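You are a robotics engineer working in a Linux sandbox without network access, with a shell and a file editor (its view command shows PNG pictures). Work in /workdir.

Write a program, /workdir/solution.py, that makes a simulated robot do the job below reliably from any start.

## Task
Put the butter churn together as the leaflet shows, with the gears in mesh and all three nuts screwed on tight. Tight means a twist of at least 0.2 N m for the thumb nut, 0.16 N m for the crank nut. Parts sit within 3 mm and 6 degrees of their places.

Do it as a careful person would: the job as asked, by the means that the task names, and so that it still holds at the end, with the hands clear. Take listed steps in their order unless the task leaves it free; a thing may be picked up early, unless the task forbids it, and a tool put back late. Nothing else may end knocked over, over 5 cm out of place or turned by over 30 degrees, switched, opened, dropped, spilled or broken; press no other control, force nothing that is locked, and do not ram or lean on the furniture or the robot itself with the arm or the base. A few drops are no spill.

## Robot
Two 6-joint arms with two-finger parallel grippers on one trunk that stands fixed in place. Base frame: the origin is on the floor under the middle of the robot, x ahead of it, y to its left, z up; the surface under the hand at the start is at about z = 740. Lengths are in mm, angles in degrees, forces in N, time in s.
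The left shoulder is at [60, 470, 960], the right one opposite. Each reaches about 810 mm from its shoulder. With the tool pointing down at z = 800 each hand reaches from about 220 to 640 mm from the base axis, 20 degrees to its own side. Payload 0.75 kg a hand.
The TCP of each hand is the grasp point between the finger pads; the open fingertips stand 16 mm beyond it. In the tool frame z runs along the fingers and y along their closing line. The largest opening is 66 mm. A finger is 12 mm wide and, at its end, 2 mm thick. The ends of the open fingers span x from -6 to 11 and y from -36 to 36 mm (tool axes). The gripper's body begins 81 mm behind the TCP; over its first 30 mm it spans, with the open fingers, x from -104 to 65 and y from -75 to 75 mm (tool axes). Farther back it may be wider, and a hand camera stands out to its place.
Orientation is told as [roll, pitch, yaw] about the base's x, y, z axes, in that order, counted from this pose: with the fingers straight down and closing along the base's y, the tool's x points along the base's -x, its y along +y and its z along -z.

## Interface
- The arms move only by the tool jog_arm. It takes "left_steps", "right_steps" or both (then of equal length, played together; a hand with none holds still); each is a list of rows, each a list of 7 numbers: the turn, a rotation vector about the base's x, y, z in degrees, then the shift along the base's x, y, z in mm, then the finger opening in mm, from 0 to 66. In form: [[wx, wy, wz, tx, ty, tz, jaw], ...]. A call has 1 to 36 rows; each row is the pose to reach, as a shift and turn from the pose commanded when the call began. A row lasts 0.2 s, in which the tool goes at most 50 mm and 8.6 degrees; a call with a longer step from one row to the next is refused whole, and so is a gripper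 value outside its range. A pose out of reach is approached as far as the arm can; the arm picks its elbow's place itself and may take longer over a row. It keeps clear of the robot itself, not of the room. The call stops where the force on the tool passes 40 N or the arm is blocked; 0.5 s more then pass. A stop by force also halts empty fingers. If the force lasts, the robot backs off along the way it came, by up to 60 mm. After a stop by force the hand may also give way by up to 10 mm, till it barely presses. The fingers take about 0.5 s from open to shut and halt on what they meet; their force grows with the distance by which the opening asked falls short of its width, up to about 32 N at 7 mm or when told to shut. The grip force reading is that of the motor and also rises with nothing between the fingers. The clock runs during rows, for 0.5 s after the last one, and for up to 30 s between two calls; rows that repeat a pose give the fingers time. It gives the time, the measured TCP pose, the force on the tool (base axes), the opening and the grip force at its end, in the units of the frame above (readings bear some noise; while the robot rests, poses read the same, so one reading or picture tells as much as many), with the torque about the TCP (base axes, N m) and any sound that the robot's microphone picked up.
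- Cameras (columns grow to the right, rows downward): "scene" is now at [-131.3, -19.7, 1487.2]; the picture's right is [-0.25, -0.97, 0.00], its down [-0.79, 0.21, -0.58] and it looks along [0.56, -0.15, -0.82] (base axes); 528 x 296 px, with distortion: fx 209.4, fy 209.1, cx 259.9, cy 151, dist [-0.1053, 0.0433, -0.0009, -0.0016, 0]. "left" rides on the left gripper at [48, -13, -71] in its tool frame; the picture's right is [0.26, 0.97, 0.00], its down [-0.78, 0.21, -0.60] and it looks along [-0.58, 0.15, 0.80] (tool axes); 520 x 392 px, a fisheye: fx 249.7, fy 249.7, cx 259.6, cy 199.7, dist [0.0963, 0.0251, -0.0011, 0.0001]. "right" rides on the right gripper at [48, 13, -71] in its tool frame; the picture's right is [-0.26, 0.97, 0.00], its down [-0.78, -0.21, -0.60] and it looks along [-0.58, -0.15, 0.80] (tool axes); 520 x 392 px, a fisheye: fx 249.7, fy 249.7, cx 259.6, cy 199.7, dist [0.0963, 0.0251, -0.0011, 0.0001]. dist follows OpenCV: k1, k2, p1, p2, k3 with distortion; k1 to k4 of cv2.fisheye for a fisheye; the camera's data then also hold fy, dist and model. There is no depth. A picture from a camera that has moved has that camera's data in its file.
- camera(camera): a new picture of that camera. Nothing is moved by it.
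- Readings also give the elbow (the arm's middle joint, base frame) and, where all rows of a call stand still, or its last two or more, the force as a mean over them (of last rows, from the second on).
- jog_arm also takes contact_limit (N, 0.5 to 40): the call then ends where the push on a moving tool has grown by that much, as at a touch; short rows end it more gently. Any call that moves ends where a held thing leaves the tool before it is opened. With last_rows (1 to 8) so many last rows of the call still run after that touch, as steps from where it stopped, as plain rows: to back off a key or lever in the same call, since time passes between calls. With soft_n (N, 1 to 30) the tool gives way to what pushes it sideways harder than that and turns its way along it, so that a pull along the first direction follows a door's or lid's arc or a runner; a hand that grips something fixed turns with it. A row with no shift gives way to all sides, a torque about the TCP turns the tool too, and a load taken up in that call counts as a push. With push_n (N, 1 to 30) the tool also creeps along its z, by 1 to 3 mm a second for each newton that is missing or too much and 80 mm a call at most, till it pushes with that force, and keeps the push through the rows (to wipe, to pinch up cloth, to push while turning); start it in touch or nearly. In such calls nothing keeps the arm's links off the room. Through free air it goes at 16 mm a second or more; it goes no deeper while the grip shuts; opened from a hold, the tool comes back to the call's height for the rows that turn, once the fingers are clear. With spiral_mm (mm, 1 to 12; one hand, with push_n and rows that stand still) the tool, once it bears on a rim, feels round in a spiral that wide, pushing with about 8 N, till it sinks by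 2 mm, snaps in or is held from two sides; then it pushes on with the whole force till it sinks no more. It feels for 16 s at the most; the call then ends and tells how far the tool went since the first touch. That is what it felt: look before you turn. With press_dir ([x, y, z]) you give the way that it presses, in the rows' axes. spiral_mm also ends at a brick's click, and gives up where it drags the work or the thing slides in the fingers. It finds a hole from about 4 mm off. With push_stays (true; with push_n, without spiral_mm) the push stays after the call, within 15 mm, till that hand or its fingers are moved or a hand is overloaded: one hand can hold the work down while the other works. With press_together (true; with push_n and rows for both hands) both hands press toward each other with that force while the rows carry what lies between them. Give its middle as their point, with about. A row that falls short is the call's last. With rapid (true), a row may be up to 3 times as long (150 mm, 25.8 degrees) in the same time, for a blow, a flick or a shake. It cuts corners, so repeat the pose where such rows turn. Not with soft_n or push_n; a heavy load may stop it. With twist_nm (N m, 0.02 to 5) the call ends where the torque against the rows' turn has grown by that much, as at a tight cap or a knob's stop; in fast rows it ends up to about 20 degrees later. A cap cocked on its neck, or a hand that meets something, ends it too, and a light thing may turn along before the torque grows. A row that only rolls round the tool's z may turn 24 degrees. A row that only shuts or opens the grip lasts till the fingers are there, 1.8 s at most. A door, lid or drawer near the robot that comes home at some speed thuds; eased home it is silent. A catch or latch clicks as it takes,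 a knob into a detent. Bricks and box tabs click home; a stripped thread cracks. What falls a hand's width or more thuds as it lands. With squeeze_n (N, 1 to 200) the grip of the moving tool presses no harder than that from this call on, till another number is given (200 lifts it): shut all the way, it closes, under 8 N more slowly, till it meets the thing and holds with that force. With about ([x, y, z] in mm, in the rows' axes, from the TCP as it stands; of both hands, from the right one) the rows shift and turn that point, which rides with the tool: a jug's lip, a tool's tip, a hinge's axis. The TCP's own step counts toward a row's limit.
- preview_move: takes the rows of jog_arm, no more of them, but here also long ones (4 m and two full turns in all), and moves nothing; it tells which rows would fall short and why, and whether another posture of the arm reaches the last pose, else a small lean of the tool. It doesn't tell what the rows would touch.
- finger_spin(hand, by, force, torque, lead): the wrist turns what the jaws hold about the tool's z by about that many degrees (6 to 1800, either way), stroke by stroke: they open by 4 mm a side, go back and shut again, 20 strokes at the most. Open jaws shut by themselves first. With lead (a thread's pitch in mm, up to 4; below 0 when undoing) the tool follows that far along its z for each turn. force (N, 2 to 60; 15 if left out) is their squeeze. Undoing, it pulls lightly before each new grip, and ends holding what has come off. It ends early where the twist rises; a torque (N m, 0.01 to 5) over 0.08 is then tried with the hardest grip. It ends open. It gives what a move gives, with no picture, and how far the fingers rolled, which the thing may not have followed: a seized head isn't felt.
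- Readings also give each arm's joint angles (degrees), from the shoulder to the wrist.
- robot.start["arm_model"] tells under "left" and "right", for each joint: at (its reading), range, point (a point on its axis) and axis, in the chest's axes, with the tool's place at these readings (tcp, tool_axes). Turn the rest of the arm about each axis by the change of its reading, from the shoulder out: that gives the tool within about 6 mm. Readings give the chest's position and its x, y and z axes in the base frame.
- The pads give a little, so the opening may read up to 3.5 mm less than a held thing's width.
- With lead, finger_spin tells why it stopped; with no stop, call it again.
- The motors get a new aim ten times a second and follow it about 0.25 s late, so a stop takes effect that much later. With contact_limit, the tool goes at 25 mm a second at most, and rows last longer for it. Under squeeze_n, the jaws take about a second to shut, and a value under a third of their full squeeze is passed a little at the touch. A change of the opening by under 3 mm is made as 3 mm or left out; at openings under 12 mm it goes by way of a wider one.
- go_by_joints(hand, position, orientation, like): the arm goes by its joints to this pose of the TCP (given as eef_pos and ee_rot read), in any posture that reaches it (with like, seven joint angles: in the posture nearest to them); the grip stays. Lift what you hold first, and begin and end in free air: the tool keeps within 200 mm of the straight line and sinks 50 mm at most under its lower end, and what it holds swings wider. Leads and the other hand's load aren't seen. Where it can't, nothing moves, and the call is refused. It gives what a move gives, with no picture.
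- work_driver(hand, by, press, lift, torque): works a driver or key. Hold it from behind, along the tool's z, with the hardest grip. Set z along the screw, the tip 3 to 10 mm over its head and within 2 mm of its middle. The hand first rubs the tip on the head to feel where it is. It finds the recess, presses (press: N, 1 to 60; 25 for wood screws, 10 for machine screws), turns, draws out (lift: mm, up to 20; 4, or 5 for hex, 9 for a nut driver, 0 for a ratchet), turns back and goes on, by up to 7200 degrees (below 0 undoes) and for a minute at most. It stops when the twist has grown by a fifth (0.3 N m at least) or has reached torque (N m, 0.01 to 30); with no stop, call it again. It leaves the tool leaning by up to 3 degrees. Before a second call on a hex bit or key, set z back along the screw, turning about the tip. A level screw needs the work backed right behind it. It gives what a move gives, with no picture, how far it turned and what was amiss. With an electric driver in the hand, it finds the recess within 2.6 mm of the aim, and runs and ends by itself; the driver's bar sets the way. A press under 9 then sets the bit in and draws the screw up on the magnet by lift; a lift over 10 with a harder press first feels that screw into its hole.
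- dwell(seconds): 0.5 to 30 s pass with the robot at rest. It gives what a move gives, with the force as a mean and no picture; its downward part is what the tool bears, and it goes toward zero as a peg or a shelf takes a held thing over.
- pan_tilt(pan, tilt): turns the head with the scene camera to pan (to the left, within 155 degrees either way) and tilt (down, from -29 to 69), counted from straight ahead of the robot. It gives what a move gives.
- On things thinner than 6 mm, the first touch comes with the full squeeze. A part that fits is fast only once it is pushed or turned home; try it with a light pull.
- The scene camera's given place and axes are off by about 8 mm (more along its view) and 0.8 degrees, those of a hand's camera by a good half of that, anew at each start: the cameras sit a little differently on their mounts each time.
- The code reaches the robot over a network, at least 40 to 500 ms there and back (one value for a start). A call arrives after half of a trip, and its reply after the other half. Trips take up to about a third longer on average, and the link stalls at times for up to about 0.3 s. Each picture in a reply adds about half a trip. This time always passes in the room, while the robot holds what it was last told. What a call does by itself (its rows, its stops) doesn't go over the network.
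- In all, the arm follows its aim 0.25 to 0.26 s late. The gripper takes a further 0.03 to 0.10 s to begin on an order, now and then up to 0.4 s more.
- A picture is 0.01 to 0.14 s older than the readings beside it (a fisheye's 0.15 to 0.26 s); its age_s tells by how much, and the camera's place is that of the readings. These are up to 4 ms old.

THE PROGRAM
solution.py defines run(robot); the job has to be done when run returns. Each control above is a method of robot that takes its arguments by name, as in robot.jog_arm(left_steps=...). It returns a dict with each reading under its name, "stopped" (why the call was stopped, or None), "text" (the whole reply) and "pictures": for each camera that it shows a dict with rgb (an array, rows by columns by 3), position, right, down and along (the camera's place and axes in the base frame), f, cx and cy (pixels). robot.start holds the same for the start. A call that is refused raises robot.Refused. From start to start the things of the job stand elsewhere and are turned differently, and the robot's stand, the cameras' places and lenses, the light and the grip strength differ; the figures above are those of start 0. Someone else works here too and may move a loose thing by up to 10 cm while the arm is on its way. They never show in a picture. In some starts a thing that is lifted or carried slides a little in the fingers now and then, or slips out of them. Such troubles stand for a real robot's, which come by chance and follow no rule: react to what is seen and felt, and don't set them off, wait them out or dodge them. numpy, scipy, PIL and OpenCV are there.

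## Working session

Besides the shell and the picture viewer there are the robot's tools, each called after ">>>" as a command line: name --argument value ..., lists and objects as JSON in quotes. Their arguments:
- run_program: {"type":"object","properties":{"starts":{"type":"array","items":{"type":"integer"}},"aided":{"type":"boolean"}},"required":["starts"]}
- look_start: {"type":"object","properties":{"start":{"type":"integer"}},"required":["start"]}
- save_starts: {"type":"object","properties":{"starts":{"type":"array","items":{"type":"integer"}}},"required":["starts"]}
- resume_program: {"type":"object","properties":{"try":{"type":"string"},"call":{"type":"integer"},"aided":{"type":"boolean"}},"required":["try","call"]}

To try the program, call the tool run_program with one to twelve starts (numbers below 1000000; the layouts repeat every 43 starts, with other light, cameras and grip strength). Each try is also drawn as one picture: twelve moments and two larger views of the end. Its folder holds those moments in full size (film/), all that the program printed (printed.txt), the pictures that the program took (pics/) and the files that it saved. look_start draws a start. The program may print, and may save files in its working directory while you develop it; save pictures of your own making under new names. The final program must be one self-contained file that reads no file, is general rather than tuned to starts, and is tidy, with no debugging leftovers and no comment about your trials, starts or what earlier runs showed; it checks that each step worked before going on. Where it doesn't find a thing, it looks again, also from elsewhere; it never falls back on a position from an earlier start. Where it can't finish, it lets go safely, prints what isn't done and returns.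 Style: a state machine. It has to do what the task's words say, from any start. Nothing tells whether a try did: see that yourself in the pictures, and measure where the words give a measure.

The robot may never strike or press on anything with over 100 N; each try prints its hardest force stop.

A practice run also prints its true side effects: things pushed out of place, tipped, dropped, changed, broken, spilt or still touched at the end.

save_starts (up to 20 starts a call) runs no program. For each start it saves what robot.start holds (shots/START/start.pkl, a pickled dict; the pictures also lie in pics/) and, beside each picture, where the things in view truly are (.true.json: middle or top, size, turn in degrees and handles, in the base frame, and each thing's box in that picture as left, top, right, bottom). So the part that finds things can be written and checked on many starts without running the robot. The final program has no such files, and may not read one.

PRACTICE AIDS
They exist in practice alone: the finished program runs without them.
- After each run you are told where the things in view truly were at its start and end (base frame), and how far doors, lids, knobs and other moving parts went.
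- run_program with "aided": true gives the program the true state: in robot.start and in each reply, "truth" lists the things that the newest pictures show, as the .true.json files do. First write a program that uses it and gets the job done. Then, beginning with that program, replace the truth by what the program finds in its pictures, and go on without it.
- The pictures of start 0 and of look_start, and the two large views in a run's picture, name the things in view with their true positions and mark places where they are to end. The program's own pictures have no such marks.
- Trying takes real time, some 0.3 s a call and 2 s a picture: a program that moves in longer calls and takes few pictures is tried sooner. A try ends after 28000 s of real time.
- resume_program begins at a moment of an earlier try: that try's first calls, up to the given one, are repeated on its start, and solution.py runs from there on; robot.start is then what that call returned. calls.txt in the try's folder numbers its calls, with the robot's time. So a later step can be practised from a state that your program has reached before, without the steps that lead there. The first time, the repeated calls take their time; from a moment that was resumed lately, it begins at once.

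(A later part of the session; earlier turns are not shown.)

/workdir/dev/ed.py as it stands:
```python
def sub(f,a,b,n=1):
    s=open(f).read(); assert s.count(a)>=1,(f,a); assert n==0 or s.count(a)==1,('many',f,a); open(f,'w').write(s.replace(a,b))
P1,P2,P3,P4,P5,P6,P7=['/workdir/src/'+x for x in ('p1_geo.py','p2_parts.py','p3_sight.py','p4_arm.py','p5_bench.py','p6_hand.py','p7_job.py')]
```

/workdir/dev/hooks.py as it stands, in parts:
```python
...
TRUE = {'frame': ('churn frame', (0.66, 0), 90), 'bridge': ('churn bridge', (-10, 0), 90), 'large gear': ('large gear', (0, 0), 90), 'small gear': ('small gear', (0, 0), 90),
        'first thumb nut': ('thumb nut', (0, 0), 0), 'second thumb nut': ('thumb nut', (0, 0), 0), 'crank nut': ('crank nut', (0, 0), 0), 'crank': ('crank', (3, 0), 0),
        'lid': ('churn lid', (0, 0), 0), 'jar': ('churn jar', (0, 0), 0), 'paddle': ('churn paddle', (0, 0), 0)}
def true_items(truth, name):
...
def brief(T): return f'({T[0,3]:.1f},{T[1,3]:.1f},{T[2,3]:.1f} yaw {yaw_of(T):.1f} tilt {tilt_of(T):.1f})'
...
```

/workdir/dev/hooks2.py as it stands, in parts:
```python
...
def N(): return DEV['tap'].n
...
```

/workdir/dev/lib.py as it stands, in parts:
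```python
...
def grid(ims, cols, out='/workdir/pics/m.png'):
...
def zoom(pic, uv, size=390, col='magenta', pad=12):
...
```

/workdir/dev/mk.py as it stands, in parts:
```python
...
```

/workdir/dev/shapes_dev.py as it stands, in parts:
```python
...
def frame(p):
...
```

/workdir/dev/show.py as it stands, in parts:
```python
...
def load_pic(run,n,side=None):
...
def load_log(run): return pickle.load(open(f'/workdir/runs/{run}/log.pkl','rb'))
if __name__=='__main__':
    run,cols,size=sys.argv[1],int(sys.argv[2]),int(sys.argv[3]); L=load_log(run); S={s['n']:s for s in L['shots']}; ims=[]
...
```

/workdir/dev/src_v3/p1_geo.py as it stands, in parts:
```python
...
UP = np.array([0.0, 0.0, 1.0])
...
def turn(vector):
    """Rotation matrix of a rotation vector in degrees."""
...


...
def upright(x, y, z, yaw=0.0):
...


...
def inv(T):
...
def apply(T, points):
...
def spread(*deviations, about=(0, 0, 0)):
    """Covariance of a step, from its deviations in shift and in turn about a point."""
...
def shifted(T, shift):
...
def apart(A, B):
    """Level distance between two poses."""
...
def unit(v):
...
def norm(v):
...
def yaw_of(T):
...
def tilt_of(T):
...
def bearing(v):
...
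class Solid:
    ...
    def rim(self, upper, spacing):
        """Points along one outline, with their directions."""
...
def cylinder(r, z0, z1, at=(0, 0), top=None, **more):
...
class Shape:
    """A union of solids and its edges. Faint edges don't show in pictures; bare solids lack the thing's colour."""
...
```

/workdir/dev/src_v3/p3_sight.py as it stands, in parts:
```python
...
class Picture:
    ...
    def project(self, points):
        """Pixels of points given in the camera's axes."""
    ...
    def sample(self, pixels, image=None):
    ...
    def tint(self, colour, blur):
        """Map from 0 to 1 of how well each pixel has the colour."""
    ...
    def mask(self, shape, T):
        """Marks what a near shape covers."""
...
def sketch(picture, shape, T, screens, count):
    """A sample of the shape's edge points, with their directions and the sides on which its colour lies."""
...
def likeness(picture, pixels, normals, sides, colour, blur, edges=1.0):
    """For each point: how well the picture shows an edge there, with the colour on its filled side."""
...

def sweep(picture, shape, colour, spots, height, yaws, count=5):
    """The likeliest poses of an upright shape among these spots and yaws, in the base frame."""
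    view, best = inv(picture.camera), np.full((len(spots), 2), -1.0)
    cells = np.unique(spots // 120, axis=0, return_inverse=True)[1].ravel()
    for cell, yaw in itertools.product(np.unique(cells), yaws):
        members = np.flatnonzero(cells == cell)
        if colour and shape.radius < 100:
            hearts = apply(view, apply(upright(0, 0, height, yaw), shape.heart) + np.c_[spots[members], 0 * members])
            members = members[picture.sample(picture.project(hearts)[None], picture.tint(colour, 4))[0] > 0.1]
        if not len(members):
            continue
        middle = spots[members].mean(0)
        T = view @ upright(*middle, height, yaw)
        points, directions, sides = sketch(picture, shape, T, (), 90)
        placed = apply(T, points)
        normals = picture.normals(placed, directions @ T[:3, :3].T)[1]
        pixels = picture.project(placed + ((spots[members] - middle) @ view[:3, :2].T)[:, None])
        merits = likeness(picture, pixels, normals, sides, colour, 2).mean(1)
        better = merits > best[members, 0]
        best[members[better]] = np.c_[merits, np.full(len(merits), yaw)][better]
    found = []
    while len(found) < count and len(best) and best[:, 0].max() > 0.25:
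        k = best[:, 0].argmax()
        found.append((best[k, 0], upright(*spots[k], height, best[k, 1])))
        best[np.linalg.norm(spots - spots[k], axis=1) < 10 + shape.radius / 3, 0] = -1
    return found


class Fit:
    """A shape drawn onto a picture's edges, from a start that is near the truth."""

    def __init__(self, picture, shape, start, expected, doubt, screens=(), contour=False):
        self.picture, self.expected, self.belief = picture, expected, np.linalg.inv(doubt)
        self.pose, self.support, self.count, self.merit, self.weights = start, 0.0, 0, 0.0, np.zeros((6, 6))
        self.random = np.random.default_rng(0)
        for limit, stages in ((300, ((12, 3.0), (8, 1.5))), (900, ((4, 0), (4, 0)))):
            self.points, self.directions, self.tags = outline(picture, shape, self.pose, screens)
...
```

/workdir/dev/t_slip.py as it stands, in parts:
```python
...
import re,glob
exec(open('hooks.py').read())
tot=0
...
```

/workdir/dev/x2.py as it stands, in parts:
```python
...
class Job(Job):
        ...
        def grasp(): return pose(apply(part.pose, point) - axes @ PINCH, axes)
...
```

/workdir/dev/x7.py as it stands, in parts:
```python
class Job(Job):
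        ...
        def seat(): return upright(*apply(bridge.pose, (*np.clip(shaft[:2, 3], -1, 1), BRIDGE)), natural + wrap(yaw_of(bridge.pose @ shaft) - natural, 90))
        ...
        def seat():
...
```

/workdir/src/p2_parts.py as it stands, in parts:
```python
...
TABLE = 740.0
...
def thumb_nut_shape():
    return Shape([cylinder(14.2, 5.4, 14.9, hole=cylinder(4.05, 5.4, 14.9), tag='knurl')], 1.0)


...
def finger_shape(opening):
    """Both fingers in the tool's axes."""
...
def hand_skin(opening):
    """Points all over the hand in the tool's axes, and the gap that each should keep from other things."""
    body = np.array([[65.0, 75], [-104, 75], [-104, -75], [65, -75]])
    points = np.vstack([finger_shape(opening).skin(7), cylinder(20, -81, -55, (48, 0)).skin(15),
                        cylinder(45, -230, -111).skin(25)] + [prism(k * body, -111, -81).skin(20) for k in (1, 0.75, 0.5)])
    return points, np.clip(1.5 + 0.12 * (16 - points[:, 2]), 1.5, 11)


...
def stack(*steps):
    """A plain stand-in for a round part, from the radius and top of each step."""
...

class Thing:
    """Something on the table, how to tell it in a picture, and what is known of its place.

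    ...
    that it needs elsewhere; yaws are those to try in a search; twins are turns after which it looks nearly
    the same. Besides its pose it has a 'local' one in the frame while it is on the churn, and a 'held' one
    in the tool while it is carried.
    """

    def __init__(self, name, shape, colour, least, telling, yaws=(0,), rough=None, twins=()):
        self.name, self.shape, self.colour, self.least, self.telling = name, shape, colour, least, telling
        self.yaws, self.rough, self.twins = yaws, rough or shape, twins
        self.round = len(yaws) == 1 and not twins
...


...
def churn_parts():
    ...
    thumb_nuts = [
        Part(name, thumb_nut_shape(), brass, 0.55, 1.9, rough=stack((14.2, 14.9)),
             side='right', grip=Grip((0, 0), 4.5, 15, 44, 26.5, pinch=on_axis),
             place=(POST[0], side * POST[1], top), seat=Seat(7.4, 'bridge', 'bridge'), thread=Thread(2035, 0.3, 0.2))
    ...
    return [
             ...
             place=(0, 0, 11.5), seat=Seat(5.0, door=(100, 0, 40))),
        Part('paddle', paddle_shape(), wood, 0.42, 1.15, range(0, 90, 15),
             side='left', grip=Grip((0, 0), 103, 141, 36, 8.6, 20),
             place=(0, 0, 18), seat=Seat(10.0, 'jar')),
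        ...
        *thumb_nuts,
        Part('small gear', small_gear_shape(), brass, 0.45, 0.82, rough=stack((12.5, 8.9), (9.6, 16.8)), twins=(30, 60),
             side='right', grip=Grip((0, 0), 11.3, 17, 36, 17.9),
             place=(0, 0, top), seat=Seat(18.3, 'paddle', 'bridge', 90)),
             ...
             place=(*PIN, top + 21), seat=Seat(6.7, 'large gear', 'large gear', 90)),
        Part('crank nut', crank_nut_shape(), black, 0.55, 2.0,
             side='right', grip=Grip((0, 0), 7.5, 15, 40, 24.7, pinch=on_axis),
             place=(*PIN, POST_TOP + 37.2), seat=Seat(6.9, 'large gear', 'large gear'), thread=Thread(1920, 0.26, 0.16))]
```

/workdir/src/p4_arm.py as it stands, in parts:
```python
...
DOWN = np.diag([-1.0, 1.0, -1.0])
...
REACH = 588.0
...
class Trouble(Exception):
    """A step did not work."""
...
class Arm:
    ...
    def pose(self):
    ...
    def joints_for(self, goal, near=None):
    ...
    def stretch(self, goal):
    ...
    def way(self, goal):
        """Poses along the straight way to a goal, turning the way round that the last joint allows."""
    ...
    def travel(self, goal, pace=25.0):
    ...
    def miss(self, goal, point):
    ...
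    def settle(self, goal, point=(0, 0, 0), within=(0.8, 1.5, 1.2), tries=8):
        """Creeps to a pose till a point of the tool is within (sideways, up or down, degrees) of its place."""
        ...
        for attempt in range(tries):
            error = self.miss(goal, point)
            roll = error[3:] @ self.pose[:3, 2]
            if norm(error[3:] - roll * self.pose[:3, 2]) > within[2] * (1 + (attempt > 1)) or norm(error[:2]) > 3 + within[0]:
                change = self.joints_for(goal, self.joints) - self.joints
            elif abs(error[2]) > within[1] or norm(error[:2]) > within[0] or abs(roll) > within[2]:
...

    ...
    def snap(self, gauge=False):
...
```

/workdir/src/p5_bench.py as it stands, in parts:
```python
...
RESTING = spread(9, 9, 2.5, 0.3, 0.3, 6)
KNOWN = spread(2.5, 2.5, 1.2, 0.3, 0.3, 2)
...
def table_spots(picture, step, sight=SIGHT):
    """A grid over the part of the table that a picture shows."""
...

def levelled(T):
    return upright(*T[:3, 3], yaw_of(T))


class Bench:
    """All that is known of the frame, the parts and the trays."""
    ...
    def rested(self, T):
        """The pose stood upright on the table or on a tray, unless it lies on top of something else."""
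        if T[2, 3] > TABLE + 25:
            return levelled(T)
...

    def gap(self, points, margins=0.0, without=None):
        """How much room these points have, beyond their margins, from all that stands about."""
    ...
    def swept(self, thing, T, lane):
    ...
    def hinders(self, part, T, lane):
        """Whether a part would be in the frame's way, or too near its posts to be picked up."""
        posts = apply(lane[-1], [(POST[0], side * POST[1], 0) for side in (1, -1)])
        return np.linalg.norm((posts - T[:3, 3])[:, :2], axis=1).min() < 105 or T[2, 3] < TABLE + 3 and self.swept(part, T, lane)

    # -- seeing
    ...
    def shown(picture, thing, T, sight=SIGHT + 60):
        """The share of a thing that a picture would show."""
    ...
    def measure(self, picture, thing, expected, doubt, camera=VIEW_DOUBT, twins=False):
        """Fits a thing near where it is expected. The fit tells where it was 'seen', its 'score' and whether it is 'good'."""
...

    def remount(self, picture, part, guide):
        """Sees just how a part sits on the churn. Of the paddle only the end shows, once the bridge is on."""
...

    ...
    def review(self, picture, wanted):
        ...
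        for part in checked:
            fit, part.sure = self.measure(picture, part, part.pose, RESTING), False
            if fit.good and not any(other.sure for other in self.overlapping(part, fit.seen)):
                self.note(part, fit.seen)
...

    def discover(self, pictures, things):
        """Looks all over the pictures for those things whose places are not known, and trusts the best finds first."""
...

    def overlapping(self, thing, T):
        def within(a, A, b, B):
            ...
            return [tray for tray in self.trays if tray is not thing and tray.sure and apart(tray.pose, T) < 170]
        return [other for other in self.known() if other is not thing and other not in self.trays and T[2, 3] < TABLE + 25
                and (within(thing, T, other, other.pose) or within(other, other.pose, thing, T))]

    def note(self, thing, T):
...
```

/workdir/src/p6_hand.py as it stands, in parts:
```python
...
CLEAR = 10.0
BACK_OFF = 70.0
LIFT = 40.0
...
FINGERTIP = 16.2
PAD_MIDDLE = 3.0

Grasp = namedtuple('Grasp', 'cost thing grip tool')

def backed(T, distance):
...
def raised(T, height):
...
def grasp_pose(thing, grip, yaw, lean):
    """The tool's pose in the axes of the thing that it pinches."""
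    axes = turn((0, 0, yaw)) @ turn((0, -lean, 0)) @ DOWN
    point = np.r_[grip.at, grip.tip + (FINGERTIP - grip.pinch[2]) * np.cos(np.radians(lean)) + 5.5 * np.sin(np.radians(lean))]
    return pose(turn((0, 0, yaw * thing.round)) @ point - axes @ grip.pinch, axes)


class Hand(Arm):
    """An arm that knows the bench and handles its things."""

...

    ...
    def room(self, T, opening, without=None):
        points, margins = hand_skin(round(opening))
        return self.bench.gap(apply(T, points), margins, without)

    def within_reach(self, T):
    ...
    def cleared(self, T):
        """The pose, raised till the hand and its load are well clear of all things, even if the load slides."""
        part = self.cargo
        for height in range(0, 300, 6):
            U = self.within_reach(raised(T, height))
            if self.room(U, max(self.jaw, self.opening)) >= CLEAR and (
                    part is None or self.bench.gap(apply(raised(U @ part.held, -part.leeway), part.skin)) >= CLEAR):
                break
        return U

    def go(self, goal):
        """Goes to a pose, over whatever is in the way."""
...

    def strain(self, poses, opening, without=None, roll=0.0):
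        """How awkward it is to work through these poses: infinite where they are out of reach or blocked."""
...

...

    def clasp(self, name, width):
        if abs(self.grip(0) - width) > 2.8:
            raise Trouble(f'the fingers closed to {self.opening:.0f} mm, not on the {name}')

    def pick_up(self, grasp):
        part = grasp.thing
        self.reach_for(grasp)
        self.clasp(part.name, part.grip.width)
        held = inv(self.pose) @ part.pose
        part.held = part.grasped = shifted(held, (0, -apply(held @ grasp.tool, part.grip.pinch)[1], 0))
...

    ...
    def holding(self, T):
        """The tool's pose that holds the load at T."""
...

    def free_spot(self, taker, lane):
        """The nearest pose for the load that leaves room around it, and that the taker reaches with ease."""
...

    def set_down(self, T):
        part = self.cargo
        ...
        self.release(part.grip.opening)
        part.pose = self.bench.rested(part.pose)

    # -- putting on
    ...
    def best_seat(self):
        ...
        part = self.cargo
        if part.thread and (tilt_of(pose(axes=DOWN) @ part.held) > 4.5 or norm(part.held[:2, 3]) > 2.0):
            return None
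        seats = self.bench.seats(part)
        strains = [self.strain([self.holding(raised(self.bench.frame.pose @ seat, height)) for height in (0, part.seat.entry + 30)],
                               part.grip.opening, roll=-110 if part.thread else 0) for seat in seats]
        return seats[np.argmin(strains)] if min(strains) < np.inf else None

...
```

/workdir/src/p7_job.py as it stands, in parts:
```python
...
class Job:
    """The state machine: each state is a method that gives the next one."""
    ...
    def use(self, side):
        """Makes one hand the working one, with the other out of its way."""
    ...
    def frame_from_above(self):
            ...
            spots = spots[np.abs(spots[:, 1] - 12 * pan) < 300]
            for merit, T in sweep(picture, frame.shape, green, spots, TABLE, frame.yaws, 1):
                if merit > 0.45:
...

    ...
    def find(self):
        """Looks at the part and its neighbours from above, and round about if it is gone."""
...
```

```bash
cd /workdir/dev; cat > x9.py <<'E'
from ed import *
# --- shapes
sub(P2,"    return Shape([cylinder(14.2, 5.4, 14.9, hole=cylinder(4.05, 5.4, 14.9), tag='knurl')], 1.0)",
"""    return Shape([cylinder(14.2, 5.4, 14.9, hole=cylinder(4.05, 5.4, 14.9), tag='knurl'),
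                  cylinder(7.2, 0, 5.4, hole=cylinder(4.05, 0, 5.4), tag='collar')], 1.0)""")
sub(P2,"cylinder(20, -81, -55, (48, 0))","cylinder(17, -81, -60, (48, 0))")
sub(P2,'''class Thing:''','''def toppled(tilt, middle, height):
    """The pose of a thing on its side, with this point of its axis so high over the origin."""
    return pose((0, 0, height), turn((0, tilt, 0))) @ upright(0, 0, -middle, 45)


class Thing:''')
sub(P2,'''    the same. Besides its pose''','''    the same; lying is its pose once it has toppled. Besides its pose''')
sub(P2,"rough=None, twins=()):","rough=None, twins=(), lying=None):")
sub(P2,"self.yaws, self.rough, self.twins = yaws, rough or shape, twins","self.yaws, self.rough, self.twins, self.lying = yaws, rough or shape, twins, lying")
sub(P2,"rough=stack((14.2, 14.9)),\n","rough=stack((14.2, 14.9)), lying=toppled(90, 10, 14.2),\n")
sub(P2,"1.15, range(0, 90, 15),\n","1.15, range(0, 90, 15), lying=toppled(105, 50, 29),\n")
sub(P2,"twins=(30, 60),\n             side='right',","twins=(30, 60),\n             lying=toppled(90, 4.5, 13.4), side='right',")
sub(P2,"black, 0.55, 2.0,\n","black, 0.55, 2.0, lying=toppled(90, 10, 13.1),\n")
# --- sweep over any poses
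s=open(P3).read(); i=s.index("def sweep("); j=s.index("class Fit:")
s=s[:i]+'''def sweep(picture, shape, colour, spots, lies, count=5):
    """The likeliest poses of a shape in the base frame, among these poses moved onto these spots."""
    view, spots = inv(picture.camera), np.c_[spots, np.zeros(len(spots))]
    best, cells = np.full((len(spots), 2), -1.0), np.unique(spots // 120, axis=0, return_inverse=True)[1].ravel()
    for cell, (index, lie) in itertools.product(np.unique(cells), enumerate(lies)):
        members = np.flatnonzero(cells == cell)
        if colour and shape.radius < 100:
            hearts = picture.project(apply(view, apply(lie, shape.heart) + spots[members]))
            members = members[picture.sample(hearts[None], picture.tint(colour, 4))[0] > 0.1]
        if not len(members):
            continue
        middle = spots[members].mean(0)
        T = view @ shifted(lie, middle)
        points, directions, sides = sketch(picture, shape, T, (), 90)
        placed = apply(T, points)
        normals = picture.normals(placed, directions @ T[:3, :3].T)[1]
        pixels = picture.project(placed + ((spots[members] - middle) @ view[:3, :3].T)[:, None])
        merits = likeness(picture, pixels, normals, sides, colour, 2).mean(1)
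        better = merits > best[members, 0]
        best[members[better]] = np.c_[merits, np.full(len(merits), index)][better]
    found = []
    while len(found) < count and len(best) and best[:, 0].max() > 0.25:
        k = best[:, 0].argmax()
        found.append((best[k, 0], shifted(lies[int(best[k, 1])], spots[k])))
        best[np.linalg.norm(spots - spots[k], axis=1) < 10 + shape.radius / 3, 0] = -1
    return found


'''+s[j:]
open(P3,'w').write(s)
sub(P7,"sweep(picture, frame.shape, green, spots, TABLE, frame.yaws, 1)","sweep(picture, frame.shape, green, spots, [upright(0, 0, TABLE, yaw) for yaw in frame.yaws], 1)")
# --- bench
sub(P5,'''def levelled(T):
    return upright(*T[:3, 3], yaw_of(T))
''','''def askew(T):
    return tilt_of(T) > 6


def levelled(T):
    return T if askew(T) else upright(*T[:3, 3], yaw_of(T))
''')
sub(P5,'''on a tray, unless it lies on top of something else."""
        if T[2, 3] > TABLE + 25:''','''on a tray, unless it lies askew or on top of something else."""
        if askew(T) or T[2, 3] > TABLE + 25:''')
sub(P5,'''        return np.linalg.norm((posts - T[:3, 3])[:, :2], axis=1).min() < 105 or T[2, 3] < TABLE + 3 and self.swept(part, T, lane)
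''','''        on_table = apply(T, part.skin)[:, 2].min() < TABLE + 3
        return np.linalg.norm((posts - T[:3, 3])[:, :2], axis=1).min() < 105 or on_table and self.swept(part, T, lane)
''')
sub(P5,'''    def remount(self''','''    def measure_loose(self, picture, thing, expected, doubt):
        """Fits a thing as it is expected to lie, or else askew, as on a tray's rim."""
        tilting = spread(4, 4, 4, 8, 8, 0, about=thing.shape.heart)
        fit = self.measure(picture, thing, levelled(expected), doubt + tilting * askew(expected))
        if fit.score < thing.telling and not askew(expected) and thing in self.parts:
            other = self.measure(picture, thing, levelled(expected), doubt + tilting)
            if other.score > max(thing.telling, 1.2 * fit.score) and askew(other.seen):
                return other
        return fit

    def remount(self''')
sub(P5,"fit, part.sure = self.measure(picture, part, part.pose, RESTING), False","fit, part.sure = self.measure_loose(picture, part, part.pose, RESTING), False")
s=open(P5).read(); i=s.index("    def discover("); j=s.index("    def overlapping(")
s=s[:i]+'''    def finds(self, picture, thing, fallen):
        """Places at which a picture may show a thing, each with the trust that it deserves."""
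        if fallen:
            shape, lies = thing.shape, [upright(0, 0, TABLE + 3, yaw) @ thing.lying for yaw in range(0, 360, 15)]
        else:
            shape, lies = thing.rough, [upright(0, 0, TABLE + 3, yaw) for yaw in thing.yaws]
        for _, T in sweep(picture, shape, thing.colour, table_spots(picture, 7.0 if thing in self.trays else 3.5), lies):
            if self.shown(picture, thing, T) > 0.7 and not self.taken(thing, T):
                fit = self.measure_loose(picture, thing, T, spread(3, 3, 3, 0.3, 0.3, 10))
                if fit.score > thing.telling:
                    yield fit.score / thing.telling * 0.8 ** sum(apart(T, U) < 20 for U in thing.misses), thing, fit.seen

    def discover(self, pictures, things):
        """Looks all over the pictures for the things that are not known, first upright, then toppled."""
        for fallen in (False, True):
            missing = [thing for thing in things if not thing.sure and not (fallen and thing.lying is None)]
            finds = [find for picture in pictures for thing in missing for find in self.finds(picture, thing, fallen)]
            for _, thing, T in sorted(finds, key=lambda find: (find[1] not in self.trays, -find[0])):
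                if not thing.sure and not self.taken(thing, T):
                    self.note(thing, T)

    def taken(self, thing, T):
        return any(other.sure for other in self.overlapping(thing, T))

'''+s[j:]
open(P5,'w').write(s)
sub(P5,"if fit.good and not any(other.sure for other in self.overlapping(part, fit.seen)):","if fit.good and not self.taken(part, fit.seen):")
sub(P5,"other not in self.trays and T[2, 3] < TABLE + 25\n","other not in self.trays and T[2, 3] < TABLE + 60\n")
# --- hand
sub(P6,"PAD_MIDDLE = 3.0\n","PAD_MIDDLE = 3.0\nOVER_RIM = 10.0\n")
sub(P6,'''    point = np.r_[grip.at, grip.tip + (FINGERTIP - grip.pinch[2]) * np.cos(np.radians(lean)) + 5.5 * np.sin(np.radians(lean))]
''','''    slant = np.radians(abs(lean))
    point = np.r_[grip.at, grip.tip + (FINGERTIP - grip.pinch[2]) * np.cos(slant) + 5.5 * np.sin(slant)]
''')
sub(P6,'''class Hand(Arm):''','''def variants(grip):
    """A grip, and its stand-ins for cramped places, each with what it costs to fall back on it."""
    yield 0, grip
    yield 1, grip._replace(opening=grip.width + 10)
    if grip.tip < OVER_RIM < grip.top - 4.5:
        yield 3, grip._replace(tip=OVER_RIM, opening=grip.width + 10)


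class Hand(Arm):''')
sub(P6,'''        points, margins = hand_skin(round(opening))
        return self.bench.gap(apply(T, points), margins, without)
''','''        """The hand's room from all things, and from the table but for the fingers' ends."""
        points, margins = hand_skin(round(opening))
        points = apply(T, points)
        return min((points[:, 2] - margins)[margins > 5].min() - TABLE, self.bench.gap(points, margins, without))

    def load_room(self, T):
        """The load's room, even if it slides down."""
        if self.cargo is None:
            return np.inf
        points = apply(raised(T @ self.cargo.held, -self.cargo.leeway), self.cargo.skin)
        return min(points[:, 2].min() - TABLE, self.bench.gap(points))
''')
sub(P6,''' well clear of all things, even if the load slides."""
        part = self.cargo
''',''' well clear of all things."""
''')
sub(P6,'''            if self.room(U, max(self.jaw, self.opening)) >= CLEAR and (
                    part is None or self.bench.gap(apply(raised(U @ part.held, -part.leeway), part.skin)) >= CLEAR):
''','''            if min(self.room(U, max(self.jaw, self.opening)), self.load_room(U)) >= CLEAR:
''')
s=open(P6).read(); i=s.index("    def strain("); j=s.index("    def clasp(")
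s=s[:i]+'''    def strain(self, poses, grip, without=None, roll=0.0):
        """How awkward it is to shut or open at the first pose and pass the others: infinite where that is not possible."""
        if max(map(self.stretch, poses)) > REACH - 2:
            return np.inf
        room = min(self.room(poses[0], opening, without) for opening in np.linspace(grip.width + 2, grip.opening, 3))
        if room < -2:
            return np.inf
        room, joints = min(room, *(self.room(T, grip.opening, without) for T in poses[1:])), self.joints_for(poses[0])
        if room < -2 or joints[4] < 15 or (np.abs(joints - self.chain.limits.T) < 8).any() or (np.abs(joints) > 175).any():
            return np.inf
        points = apply(poses[0], hand_skin(round(grip.opening))[0])
        beyond = (points[:, 0] - 0.58 * (points[:, 2] - TABLE)).max() - 645
        return abs(joints[5] - roll) / 60 + max(35 - joints[4], 0) / 10 + 0.8 * max(6 - room, 0) + np.clip(beyond / 15, 0, 2)

    # -- taking

    def best_grasp(self, thing, usual):
        if tilt_of(thing.pose) < 45:
            heading = bearing(thing.pose[:3, 3] - self.chain.shoulder) - yaw_of(thing.pose)
            ways = list(itertools.product(range(usual.lean, 39, 3), usual.yaws or heading + np.arange(-150, 151, 15)))
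        else:
            upward = bearing(thing.pose[2, :3])
            ways = [(side * lean, upward + 90 * (1 + side) + skew)
                    for lean in range(12, 140, 4) for side in (1, -1) for skew in (0, 15, -15)]
        best = Grasp(np.inf, thing, usual, None)
        for (extra, grip), (lean, yaw) in itertools.product(variants(usual), ways):
            cost = extra + abs(abs(lean) - grip.lean) / 10 + 3 * (lean != 0 and not any(grip.pinch[:2]))
            if cost < best.cost:
                tool = grasp_pose(thing, grip, yaw, lean)
                T = thing.pose @ tool
                cost += self.strain([T, backed(T, BACK_OFF / 2), backed(T, BACK_OFF), raised(T, LIFT)], grip, thing)
                best = min(best, Grasp(cost, thing, grip, tool), key=lambda grasp: grasp.cost)
        return best

    def reach_for(self, grasp):
        """Brings the open fingers around a thing, looking twice on the way."""
        thing, self.jaw = grasp.thing, grasp.grip.opening
        self.go(backed(thing.pose @ grasp.tool, BACK_OFF))
        for doubt, distance, pace in ((RESTING, 28, 20), (KNOWN, 5, 10)):
            fit = self.bench.measure_loose(self.snap(), thing, thing.pose, doubt)
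            if not fit.good:
                thing.sure = False
                raise Trouble(f'the {thing.name} is not where it was')
            thing.pose = fit.seen
            self.travel(backed(thing.pose @ grasp.tool, distance), pace)
        self.settle(thing.pose @ grasp.tool, grasp.grip.pinch, (0.7, 0.8, 1.1))

'''+s[j:]
open(P6,'w').write(s)
sub(P6,'''        if room < -2 or joints[4] < 15 or (np.abs(joints - self.chain.limits.T) < 8).any() or (np.abs(joints) > 175).any():
''','''        low, high = self.chain.limits.T
        if room < -2 or joints[4] < 15 or (joints < low + 8).any() or (joints > high - 8).any():
''')
sub(P6,'''    def clasp(self, name, width):
        if abs(self.grip(0) - width) > 2.8:
''','''    def clasp(self, name, width, leeway=2.8):
        if abs(self.grip(0) - width) > leeway:
''')
sub(P6,'''        part = grasp.thing
        self.reach_for(grasp)
        self.clasp(part.name, part.grip.width)
''','''        part, grip, fallen = grasp.thing, grasp.grip, tilt_of(grasp.thing.pose) > 45
        self.reach_for(grasp)
        if self.grip(0) > grip.width + 2.8 and not fallen:
            self.grip(grip.opening)
            self.settle(raised(part.pose @ grasp.tool, 2.5), grip.pinch, (1, 0.8, 1.5))
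        self.clasp(part.name, grip.width, grip.width / 2 if fallen else 2.8)
''')
s=open(P6).read(); i=s.index("    def free_spot("); j=s.index("    def set_down(")
s=s[:i]+'''    def lie_on(self, spot, yaw, tilt):
        """The load's pose on a spot of the table, tipped toward the side that lets the hand stand steeper."""
        part = self.cargo
        axes = turn((0, 0, yaw)) @ turn(tilt * unit(np.cross(UP, part.held[2, :3]) + 1e-9))
        points = part.skin @ axes.T
        return pose(self.bench.rested(upright(*spot, TABLE))[:3, 3] - (*points[:, :2].mean(0) * (tilt > 45), points[:, 2].min()), axes)

    def free_spot(self, taker, lane):
        """A pose for the load that leaves room around it and that the taker reaches with ease: upright, if that can be."""
        part, bench, best = self.cargo, self.bench, (12.0, None)
        now = self.pose[:2, 3]
        tilts = [(0, 0), (1, 8), (2, 16), (3.5, 22)] + ([] if part.lying is None else [(5, tilt_of(part.lying))])
        spots = sorted(np.mgrid[240:500:20, -380:390:20].reshape(2, -1).T, key=lambda spot: norm(spot - now))
        for spot, (extra, tilt), yaw in itertools.product(spots, tilts, range(0, 360, 30)):
            cost = extra + norm(spot - now) / 100
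            if cost < best[0]:
                T = self.lie_on(spot, yaw, tilt)
                cost += 2 * abs(T[:2, 2] @ unit(spot - taker.chain.shoulder[:2])) * (tilt > 45)
                easy = taker.stretch(pose(T[:3, 3] + (part.grip.tip + 90) * UP, taker.axes(T[:3, 3], part.grip.lean))) < REACH - 25
                if cost < best[0] and easy and bench.gap(apply(T, part.skin)) > 25 and not bench.hinders(part, T, lane):
                    cost += self.strain([self.holding(raised(T, height)) for height in (0, LIFT)], part.grip)
                    best = min(best, (cost, T), key=lambda choice: choice[0])
        if best[1] is None:
            raise Trouble(f'there is no room to put the {part.name} down')
        return best[1]

'''+s[j:]
open(P6,'w').write(s)
sub(P6,"        part.pose = self.bench.rested(part.pose)\n","        if tilt_of(T) < 45:\n            part.pose = self.bench.rested(upright(*part.pose[:3, 3], yaw_of(part.pose)))\n")
sub(P6,'''        if part.thread and (tilt_of(pose(axes=DOWN) @ part.held) > 4.5 or norm(part.held[:2, 3]) > 2.0):
''','''        lean = tilt_of(pose(axes=DOWN) @ part.held)
        if part.thread and (lean > 4.5 or norm(part.held[:2, 3]) > 2.0) or part.seat.period and lean > 45:
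''')
sub(P6,"                               part.grip.opening, roll=-110","                               part.grip, roll=-110")
sub(P4,'''            error = self.miss(goal, point)
            roll = error[3:] @ self.pose[:3, 2]
''','''            error = self.miss(goal, point)
            roll = error[3:] @ self.pose[:3, 2]
            within = np.multiply(within, 1.15 if attempt > 2 else 1)
''')
E
python3 x9.py; cat > t_lie.py <<'E'
from show import *
import time
exec(open('hooks.py').read())
def load_bench(L,n):
    st=[x for x in L['states'] if x[0]<=n][-1]; d=pickle.loads(st[3]); b=Bench()
    for t,v in zip([b.frame,*b.trays,*b.parts],d['things']): t.__dict__.update(v)
    return b
def pic_of(run,L,n):
    s={s['n']:s for s in L['shots']}[n]; p=load_pic(run,n); p.mask(finger_shape(round(s['opening'],1)),inv(s['mount'])); p.camera,p.tool=s['camera'],s['tool']; return p,s
if __name__=='__main__':
    run=sys.argv[1]; L=load_log(run); print([(x[0],x[1]) for x in L['states']][:12])
    S=[x[0] for x in L['states']]; k=[i for i,x in enumerate(L['states']) if x[1]=='survey'][0]
    b=load_bench(L,S[k]); ns=[s['n'] for s in L['shots'] if S[k]<s['n']<=S[k+1]][:6]
    P=[pic_of(run,L,n)[0] for n in ns]; t=time.time()
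    old=Bench.finds
    def f(self,p,th,fallen):
        r=list(old(self,p,th,fallen))
        if fallen or any(askew(x[2]) for x in r): print(ns[P.index(p)],th.name,fallen,[(round(x[0],2),brief(x[2])) for x in r])
        return r
    Bench.finds=f
    b.discover(P,[*b.trays,*b.parts]); print(time.time()-t)
    for x in b.parts: print(x.name, x.sure and brief(x.pose), x.sure and x.pose[:3,2])
    print([(t['centre'],t['tilt'],t['yaw']) for s in L['shots'] for t in true_items(s['truth'],'first thumb nut') if t['tilt']>5][:1])
E
ls -d ../runs/*_start2; python3 t_lie.py $(basename $(ls -d ../runs/*_start2 | tail -1))
```

```text
../runs/025_start2
../runs/028_start2
[(0, 'start'), (4, 'locate'), (26, 'survey'), (39, 'draw_in'), (75, 'locate'), (99, 'aim'), (99, 'find'), (101, 'pick'), (117, 'put_on'), (135, 'inspect'), (136, 'aim'), (138, 'find')]
28 small gear False [(1.1, '(642.6,499.2,741.4 yaw -0.9 tilt 45.0)')]
30 crank nut False [(1.0, '(595.6,337.5,747.9 yaw -1.7 tilt 23.6)'), (1.03, '(599.7,335.8,738.6 yaw -0.5 tilt 24.3)')]
32 paddle False [(1.01, '(417.6,588.8,756.0 yaw 38.4 tilt 42.2)')]
35 jar False [(1.06, '(702.1,-99.9,755.5 yaw -2.0 tilt 39.7)')]
39 bridge False [(1.54, '(595.0,-171.0,742.7 yaw 1.2 tilt 0.1)'), (1.16, '(589.0,-197.4,758.1 yaw 141.8 tilt 37.5)')]
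113.31377673149109
jar (593.3,206.7,746.0 yaw -7.9 tilt 0.0) [0. 0. 1.]
paddle (587.9,454.1,746.0 yaw 1.0 tilt 0.0) [0. 0. 1.]
lid (588.2,340.7,746.0 yaw -1.2 tilt 0.0) [0. 0. 1.]
bridge (592.8,-175.8,746.0 yaw 1.3 tilt 0.0) [0. 0. 1.]
first thumb nut (510.0,-305.0,746.0 yaw 0.1 tilt 0.0) [0. 0. 1.]
second thumb nut (690.3,-376.6,740.0 yaw 0.5 tilt 0.0) [0. 0. 1.]
small gear (541.1,-108.7,746.0 yaw 0.9 tilt 0.0) [0. 0. 1.]
large gear (459.1,-126.4,746.0 yaw 1.1 tilt 0.0) [0. 0. 1.]
crank (431.1,-374.8,740.0 yaw 159.9 tilt 0.0) [0. 0. 1.]
crank nut (503.3,-227.7,746.0 yaw 0.1 tilt 0.0) [0. 0. 1.]
[([679.0, -383.0, 754.0], 90, -98.0)]
```

```bash
cd /workdir/dev; grep -n "second thumb nut\|^==" ../runs/028_start2/out.txt | grep -A14 "aim second" | head -24 | cut -c1-140; cat > t_lie2.py <<'E'
from t_lie import *
run='028_start2'; L=load_log(run); ims=[]; b=Bench(); nut=b.parts[5]
for s in L['shots']:
    if s['side']!='right': continue
    p,_=pic_of(run,L,s['n']); T0=upright(683,-380,740)
    if b.shown(p,nut,T0,450)<.9 or len(ims)>=18: continue
    spots=np.mgrid[650:720:3.5,-410:-350:3.5].reshape(2,-1).T; o=[]
    for lies,sh in (([upright(0,0,743)],nut.rough),([upright(0,0,743,y)@nut.lying for y in range(0,360,15)],nut.shape)):
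        F=sweep(p,sh,brass,spots,lies,1)
        if not F: o.append('-'); continue
        T=F[0][1]; f=b.measure(p,nut,T,spread(3,3,3,.3,.3,10)+spread(4,4,4,8,8,0,about=nut.shape.heart)*askew(T))
        o.append(f"{F[0][0]:.2f} {f.support:.2f} {f.score:.2f} {np.round(apply(f.seen,(0,0,7.5)))} {np.round(f.seen[:3,2],2)}")
        ims.append(zoom(p,f.pixels,250,None) if not askew(T) else zoom(p,f.pixels,250))
    print(s['n'],round(norm((p.camera-T0)[:3,3])),' | '.join(o))
grid(ims,6)
E
rm -f ../pics/m.png; python3 t_lie2.py
```

```text
209:== 324 aim second thumb nut t=657.7 real=1272
212:== 326 find second thumb nut t=663.7 real=1275
213:  328 see second thumb nut 0.53/186/0.00 BAD by [-2.3 -1.5 -3.7  0.1  0.2 -0.4] err [ 8.9  4.9 -2.7] tilt 90
214:328 discover second thumb nut -
215:  330 see second thumb nut 0.44/187/0.00 BAD by [-5.  -3.7 -1.  -0.  -0.  -0.1] err [6.2 2.7 0. ] tilt 90
216:330 discover second thumb nut -
217:  332 see second thumb nut 0.56/187/0.00 BAD by [-6.3 -1.   1.5 -0.1  0.  -0. ] err [4.9 5.4 2.5] tilt 90
218:332 discover second thumb nut -
219:find: the second thumb nut is gone from its place
220:== 332 recover second thumb nut t=680.0 real=1285
223:== 334 survey second thumb nut t=684.6 real=1287
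224:348 discover second thumb nut [ 552 -100  746] err [ 47.2 210.8 -39. ] | small gear [ 541 -111  746] err [2.8 1.2 0. ] 0.4 | large gear 
226:== 366 aim second thumb nut t=781.8 real=1399
229:== 368 find second thumb nut t=812.0 real=1408
230:  370 see second thumb nut 0.53/152/0.00 BAD by [-15.6  -8.2   0.3   0.    0.   -0.5] err [ 237.8    2.2 -134.7]
233:370 discover second thumb nut -
236:find: the second thumb nut is gone from its place
237:== 374 recover second thumb nut t=825.8 real=1416
240:== 376 survey second thumb nut t=830.3 real=1418
241:390 discover second thumb nut [ 696 -378  740] err [17.1  4.6  1. ] tilt 90 | small gear [ 541 -110  746] err [3.2 1.8 0. ] 0.1 | large 
243:== 408 aim second thumb nut t=926.6 real=1581
246:== 410 find second thumb nut t=959.6 real=1589
247:  412 see second thumb nut 0.53/187/0.00 BAD by [-8.2  0.3 -2.6  0.1  0.1 -0. ] err [ 8.8  4.5 -1.6] tilt 90
248:412 discover second thumb nut -
35 422 1.44 0.64 1.87 [ 691. -377.  748.] [ 0. -0.  1.] | 1.41 0.85 2.23 [ 692. -376.  753.] [-1.    0.09 -0.04]
37 402 1.52 0.68 1.93 [ 689. -377.  746.] [ 0. -0.  1.] | 1.42 0.87 2.22 [ 688. -378.  754.] [-0.99  0.16 -0.01]
209 351 1.40 0.49 0.00 [ 691. -381.  746.] [ 0. -0.  1.] | 1.45 0.84 2.25 [ 689. -377.  756.] [-0.99  0.13 -0.04]
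242 272 1.46 0.52 0.00 [ 697. -378.  748.] [ 0. -0.  1.] | 1.36 0.84 2.34 [ 691. -377.  754.] [-0.99  0.13 -0.03]
244 244 1.30 0.52 0.00 [ 691. -377.  749.] [ 0. -0.  1.] | 1.51 0.88 2.41 [ 691. -377.  753.] [-0.99  0.16 -0.04]
251 250 1.36 0.61 1.71 [ 694. -377.  745.] [0. 0. 1.] | 1.50 0.82 2.33 [ 691. -377.  753.] [-0.99  0.14 -0.04]
328 266 1.43 0.56 1.52 [ 682. -377.  753.] [ 0. -0.  1.] | 1.40 0.79 2.16 [ 690. -379.  753.] [-0.99  0.15 -0.02]
330 346 1.30 0.46 0.00 [ 684. -381.  748.] [ 0. -0.  1.] | 1.09 0.70 1.83 [ 691. -382.  754.] [-0.99  0.11 -0.04]
332 343 1.44 0.53 0.00 [ 683. -377.  750.] [0. 0. 1.] | 1.24 0.82 2.15 [ 691. -379.  751.] [-0.99  0.16  0.01]
```

View /workdir/pics/m.png

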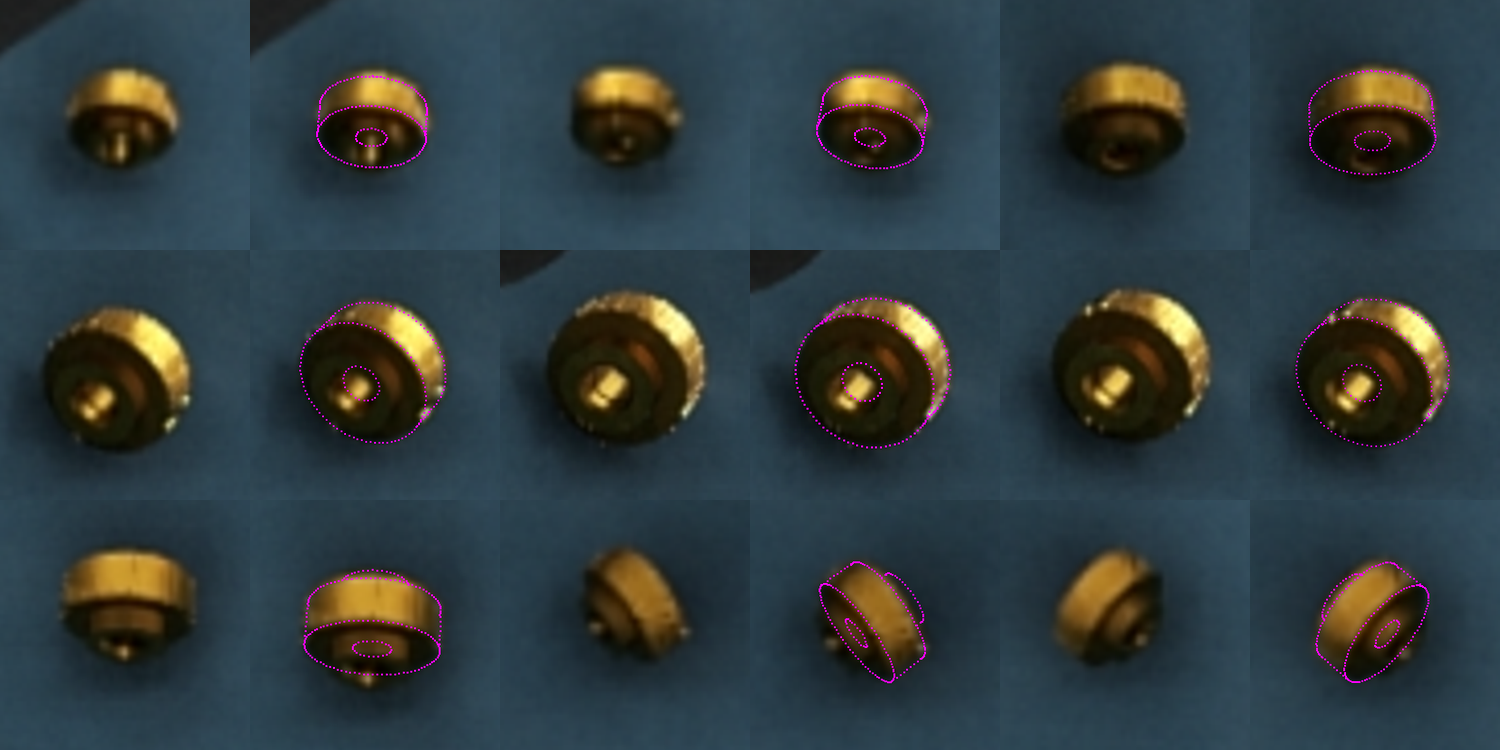

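```bash
cd /workdir/dev; cat > e5.py <<'E'

def find(self):
    h = self.use('right')
    for d, r in ((170, 0), (170, 45), (170, 90), (170, -45), (170, -90), (120, 0), (120, 90), (120, -90), (250, 90), (250, -90)):
        try: h.view((686, -379, 754), d, roll=r); print(N(), d, r)
        except Trouble as t: print(d, r, t)
    return None
Job.find = find
E
EXP=e5.py python3 mk.py dev "" 028_start2:326:find
```

```text
resume 028_start2 at call 326 find second thumb nut
2215 lines
```

>>> resume_program --try "028_start2" --call 326 --aided true

```text
start 2: the program ran to its end; ended at 721 s after 20 calls; force stops 0; side effects: none; picture: runs/032_start2/film.png
truly, at the start (base frame, mm): churn frame middle [523.0, 40.0, 814.0], turned -90.0 degrees; churn jar middle [591.0, 201.0, 796.0], turned -90.0 degrees; churn paddle middle [589.0, 448.0, 817.0], turned -90.0 degrees; churn lid middle [589.0, 334.0, 759.0], turned -90.0 degrees; churn bridge middle [578.0, -180.0, 768.0], turned -90.0 degrees; small gear middle [538.0, -112.0, 754.0], turned -90.0 degrees; large gear middle [456.0, -128.0, 760.0], turned -90.0 degrees; crank middle [421.0, -377.0, 757.0], turned 158.0 degrees; thumb nut middle [679.0, -383.0, 754.0], turned -98.0 degrees; thumb nut middle [505.0, -310.0, 753.0], turned -2.0 degrees; crank nut middle [498.0, -230.0, 755.0], turned -90.0 degrees; coffee jug middle [627.0, 700.0, 975.0], turned 0.0 degrees; tablet dish middle [490.0, 895.0, 910.0], turned 180.0 degrees; enamel tray middle [517.0, -210.0, 747.0], turned -90.0 degrees; radio volume knob middle [749.0, 688.0, 956.0], turned to 0.0 degrees (shut 0.0, open 270.0); radio tuning knob middle [749.0, 641.0, 956.0], turned to 0.0 degrees (shut 0.0, open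 270.0)
truly, at the end (base frame, mm): churn frame middle [287.0, -45.0, 814.0], turned -99.0 degrees; churn jar middle [288.0, -45.0, 802.0], turned -140.0 degrees; churn paddle middle [288.0, -45.0, 829.0], turned -145.0 degrees; churn lid middle [288.0, -44.0, 859.0], turned -137.0 degrees; churn bridge middle [278.0, -43.0, 895.0], turned -100.0 degrees; small gear middle [538.0, -112.0, 754.0], turned -90.0 degrees; large gear middle [456.0, -128.0, 760.0], turned -90.0 degrees; crank middle [421.0, -377.0, 757.0], turned 158.0 degrees; thumb nut middle [679.0, -383.0, 754.0], turned -98.0 degrees; thumb nut middle [299.0, -111.0, 888.0], turned -159.0 degrees; crank nut middle [498.0, -230.0, 755.0], turned -90.0 degrees; enamel tray middle [517.0, -210.0, 747.0], turned -90.0 degrees; enamel tray middle [588.0, 320.0, 750.0], turned -90.0 degrees; butter churn leaflet middle [748.0, 40.0, 873.0], turned -90.0 degrees; coffee jug middle [627.0, 700.0, 975.0], turned 0.0 degrees
truly, parts that move: radio volume knob turns from 0 (shut) to 270 (open) degrees: 0 at the start, 0 to 0 on the way, 0 at the end; radio tuning knob turns from 0 (shut) to 270 (open) degrees: 0 at the start, 0 to 0 on the way, 0 at the end
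328 170 0
330 170 45
332 170 90
334 170 -45
336 170 -90
338 120 0
340 120 90
342 120 -90
344 250 90
346 250 -90 calls 346 real 24
```

```bash
cd /workdir/dev; cat > t_lie3.py <<'E'
from t_lie import *
run='032_start2'; L=load_log(run); ims=[]; b=Bench(); nut=b.parts[5]
R=float(sys.argv[1])
nut.shape=Shape([cylinder(14.2, 5.4, 14.9, hole=cylinder(4.05, 5.4, 14.9), tag='knurl'), cylinder(R, 0, 5.4, hole=cylinder(4.05, 0, 5.4), tag='collar')], 1.0, faint=sys.argv[2:])
for s in L['shots']:
    p,_=pic_of(run,L,s['n']); T0=upright(683,-380,740)
    spots=np.mgrid[650:720:3.5,-410:-350:3.5].reshape(2,-1).T; o=[]
    for yaw in (-8,172):
        F=sweep(p,nut.shape,brass,spots,[upright(0,0,743,yaw)@nut.lying],1)
        if not F: o.append('-'); continue
        T=F[0][1]; f=b.measure(p,nut,T,spread(3,3,3,.3,.3,10)+spread(4,4,4,8,8,0,about=nut.shape.heart)*askew(T))
        o.append(f"{F[0][0]:.2f} {f.support:.2f} {f.score:.2f} {np.round(apply(f.seen,(0,0,7.5)))} {np.round(f.seen[:3,2],2)}")
        ims.append(zoom(p,f.pixels,250,None)) if yaw==172 else ims.append(zoom(p,f.pixels,250))
        if yaw==-8: a=np.degrees(np.arcsin(unit((p.camera-f.seen)[:3,3])@f.seen[:3,2]))
    print(s['n'],round(norm((p.camera-T0)[:3,3])),round(a),' | '.join(o))
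grid(ims,6)
E
rm -f ../pics/m.png; python3 t_lie3.py 7.5
```

```text
328 191 -25 1.11 0.64 1.83 [ 685. -378.  753.] [ 0.99 -0.13  0.02] | 1.45 0.73 2.06 [ 690. -378.  753.] [-0.99  0.13 -0.04]
330 188 -19 0.97 0.72 1.84 [ 685. -379.  753.] [ 0.99 -0.12  0.02] | 1.24 0.78 2.02 [ 690. -379.  753.] [-0.99  0.12 -0.01]
332 188 0 0.78 0.68 1.91 [ 686. -380.  757.] [ 0.98 -0.18  0.12] | 0.78 0.61 1.24 [ 691. -384.  758.] [-0.97  0.17 -0.15]
334 190 -22 1.06 0.68 1.88 [ 684. -377.  755.] [ 0.99 -0.13  0.02] | 1.37 0.78 2.12 [ 690. -378.  754.] [-0.99  0.13 -0.03]
336 191 -9 0.81 0.68 1.61 [ 685. -376.  755.] [ 0.99 -0.12  0.02] | 0.81 0.49 0.00 [ 688. -372.  764.] [-1.    0.09  0.02]
338 140 -31 0.89 0.59 1.83 [ 688. -377.  749.] [ 0.98 -0.22 -0.  ] | 1.07 0.71 2.09 [ 689. -378.  754.] [-0.99  0.14 -0.04]
340 141 0 0.67 0.60 1.74 [ 686. -378.  756.] [ 0.98 -0.17  0.13] | 0.74 0.55 0.00 [ 690. -379.  754.] [-0.99  0.12 -0.03]
342 142 -1 0.67 0.58 1.46 [ 687. -375.  754.] [ 0.98 -0.1   0.15] | 0.74 0.44 0.00 [ 688. -373.  760.] [-1.    0.08  0.04]
344 271 0 0.76 0.65 1.79 [ 686. -381.  757.] [ 0.98 -0.18  0.1 ] | 0.85 0.59 1.26 [ 692. -382.  757.] [-0.97  0.19 -0.12]
346 273 0 0.90 0.74 1.71 [ 687. -375.  758.] [ 0.97 -0.1   0.21] | 0.97 0.63 1.62 [ 690. -377.  754.] [-0.99  0.13  0.01]
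```

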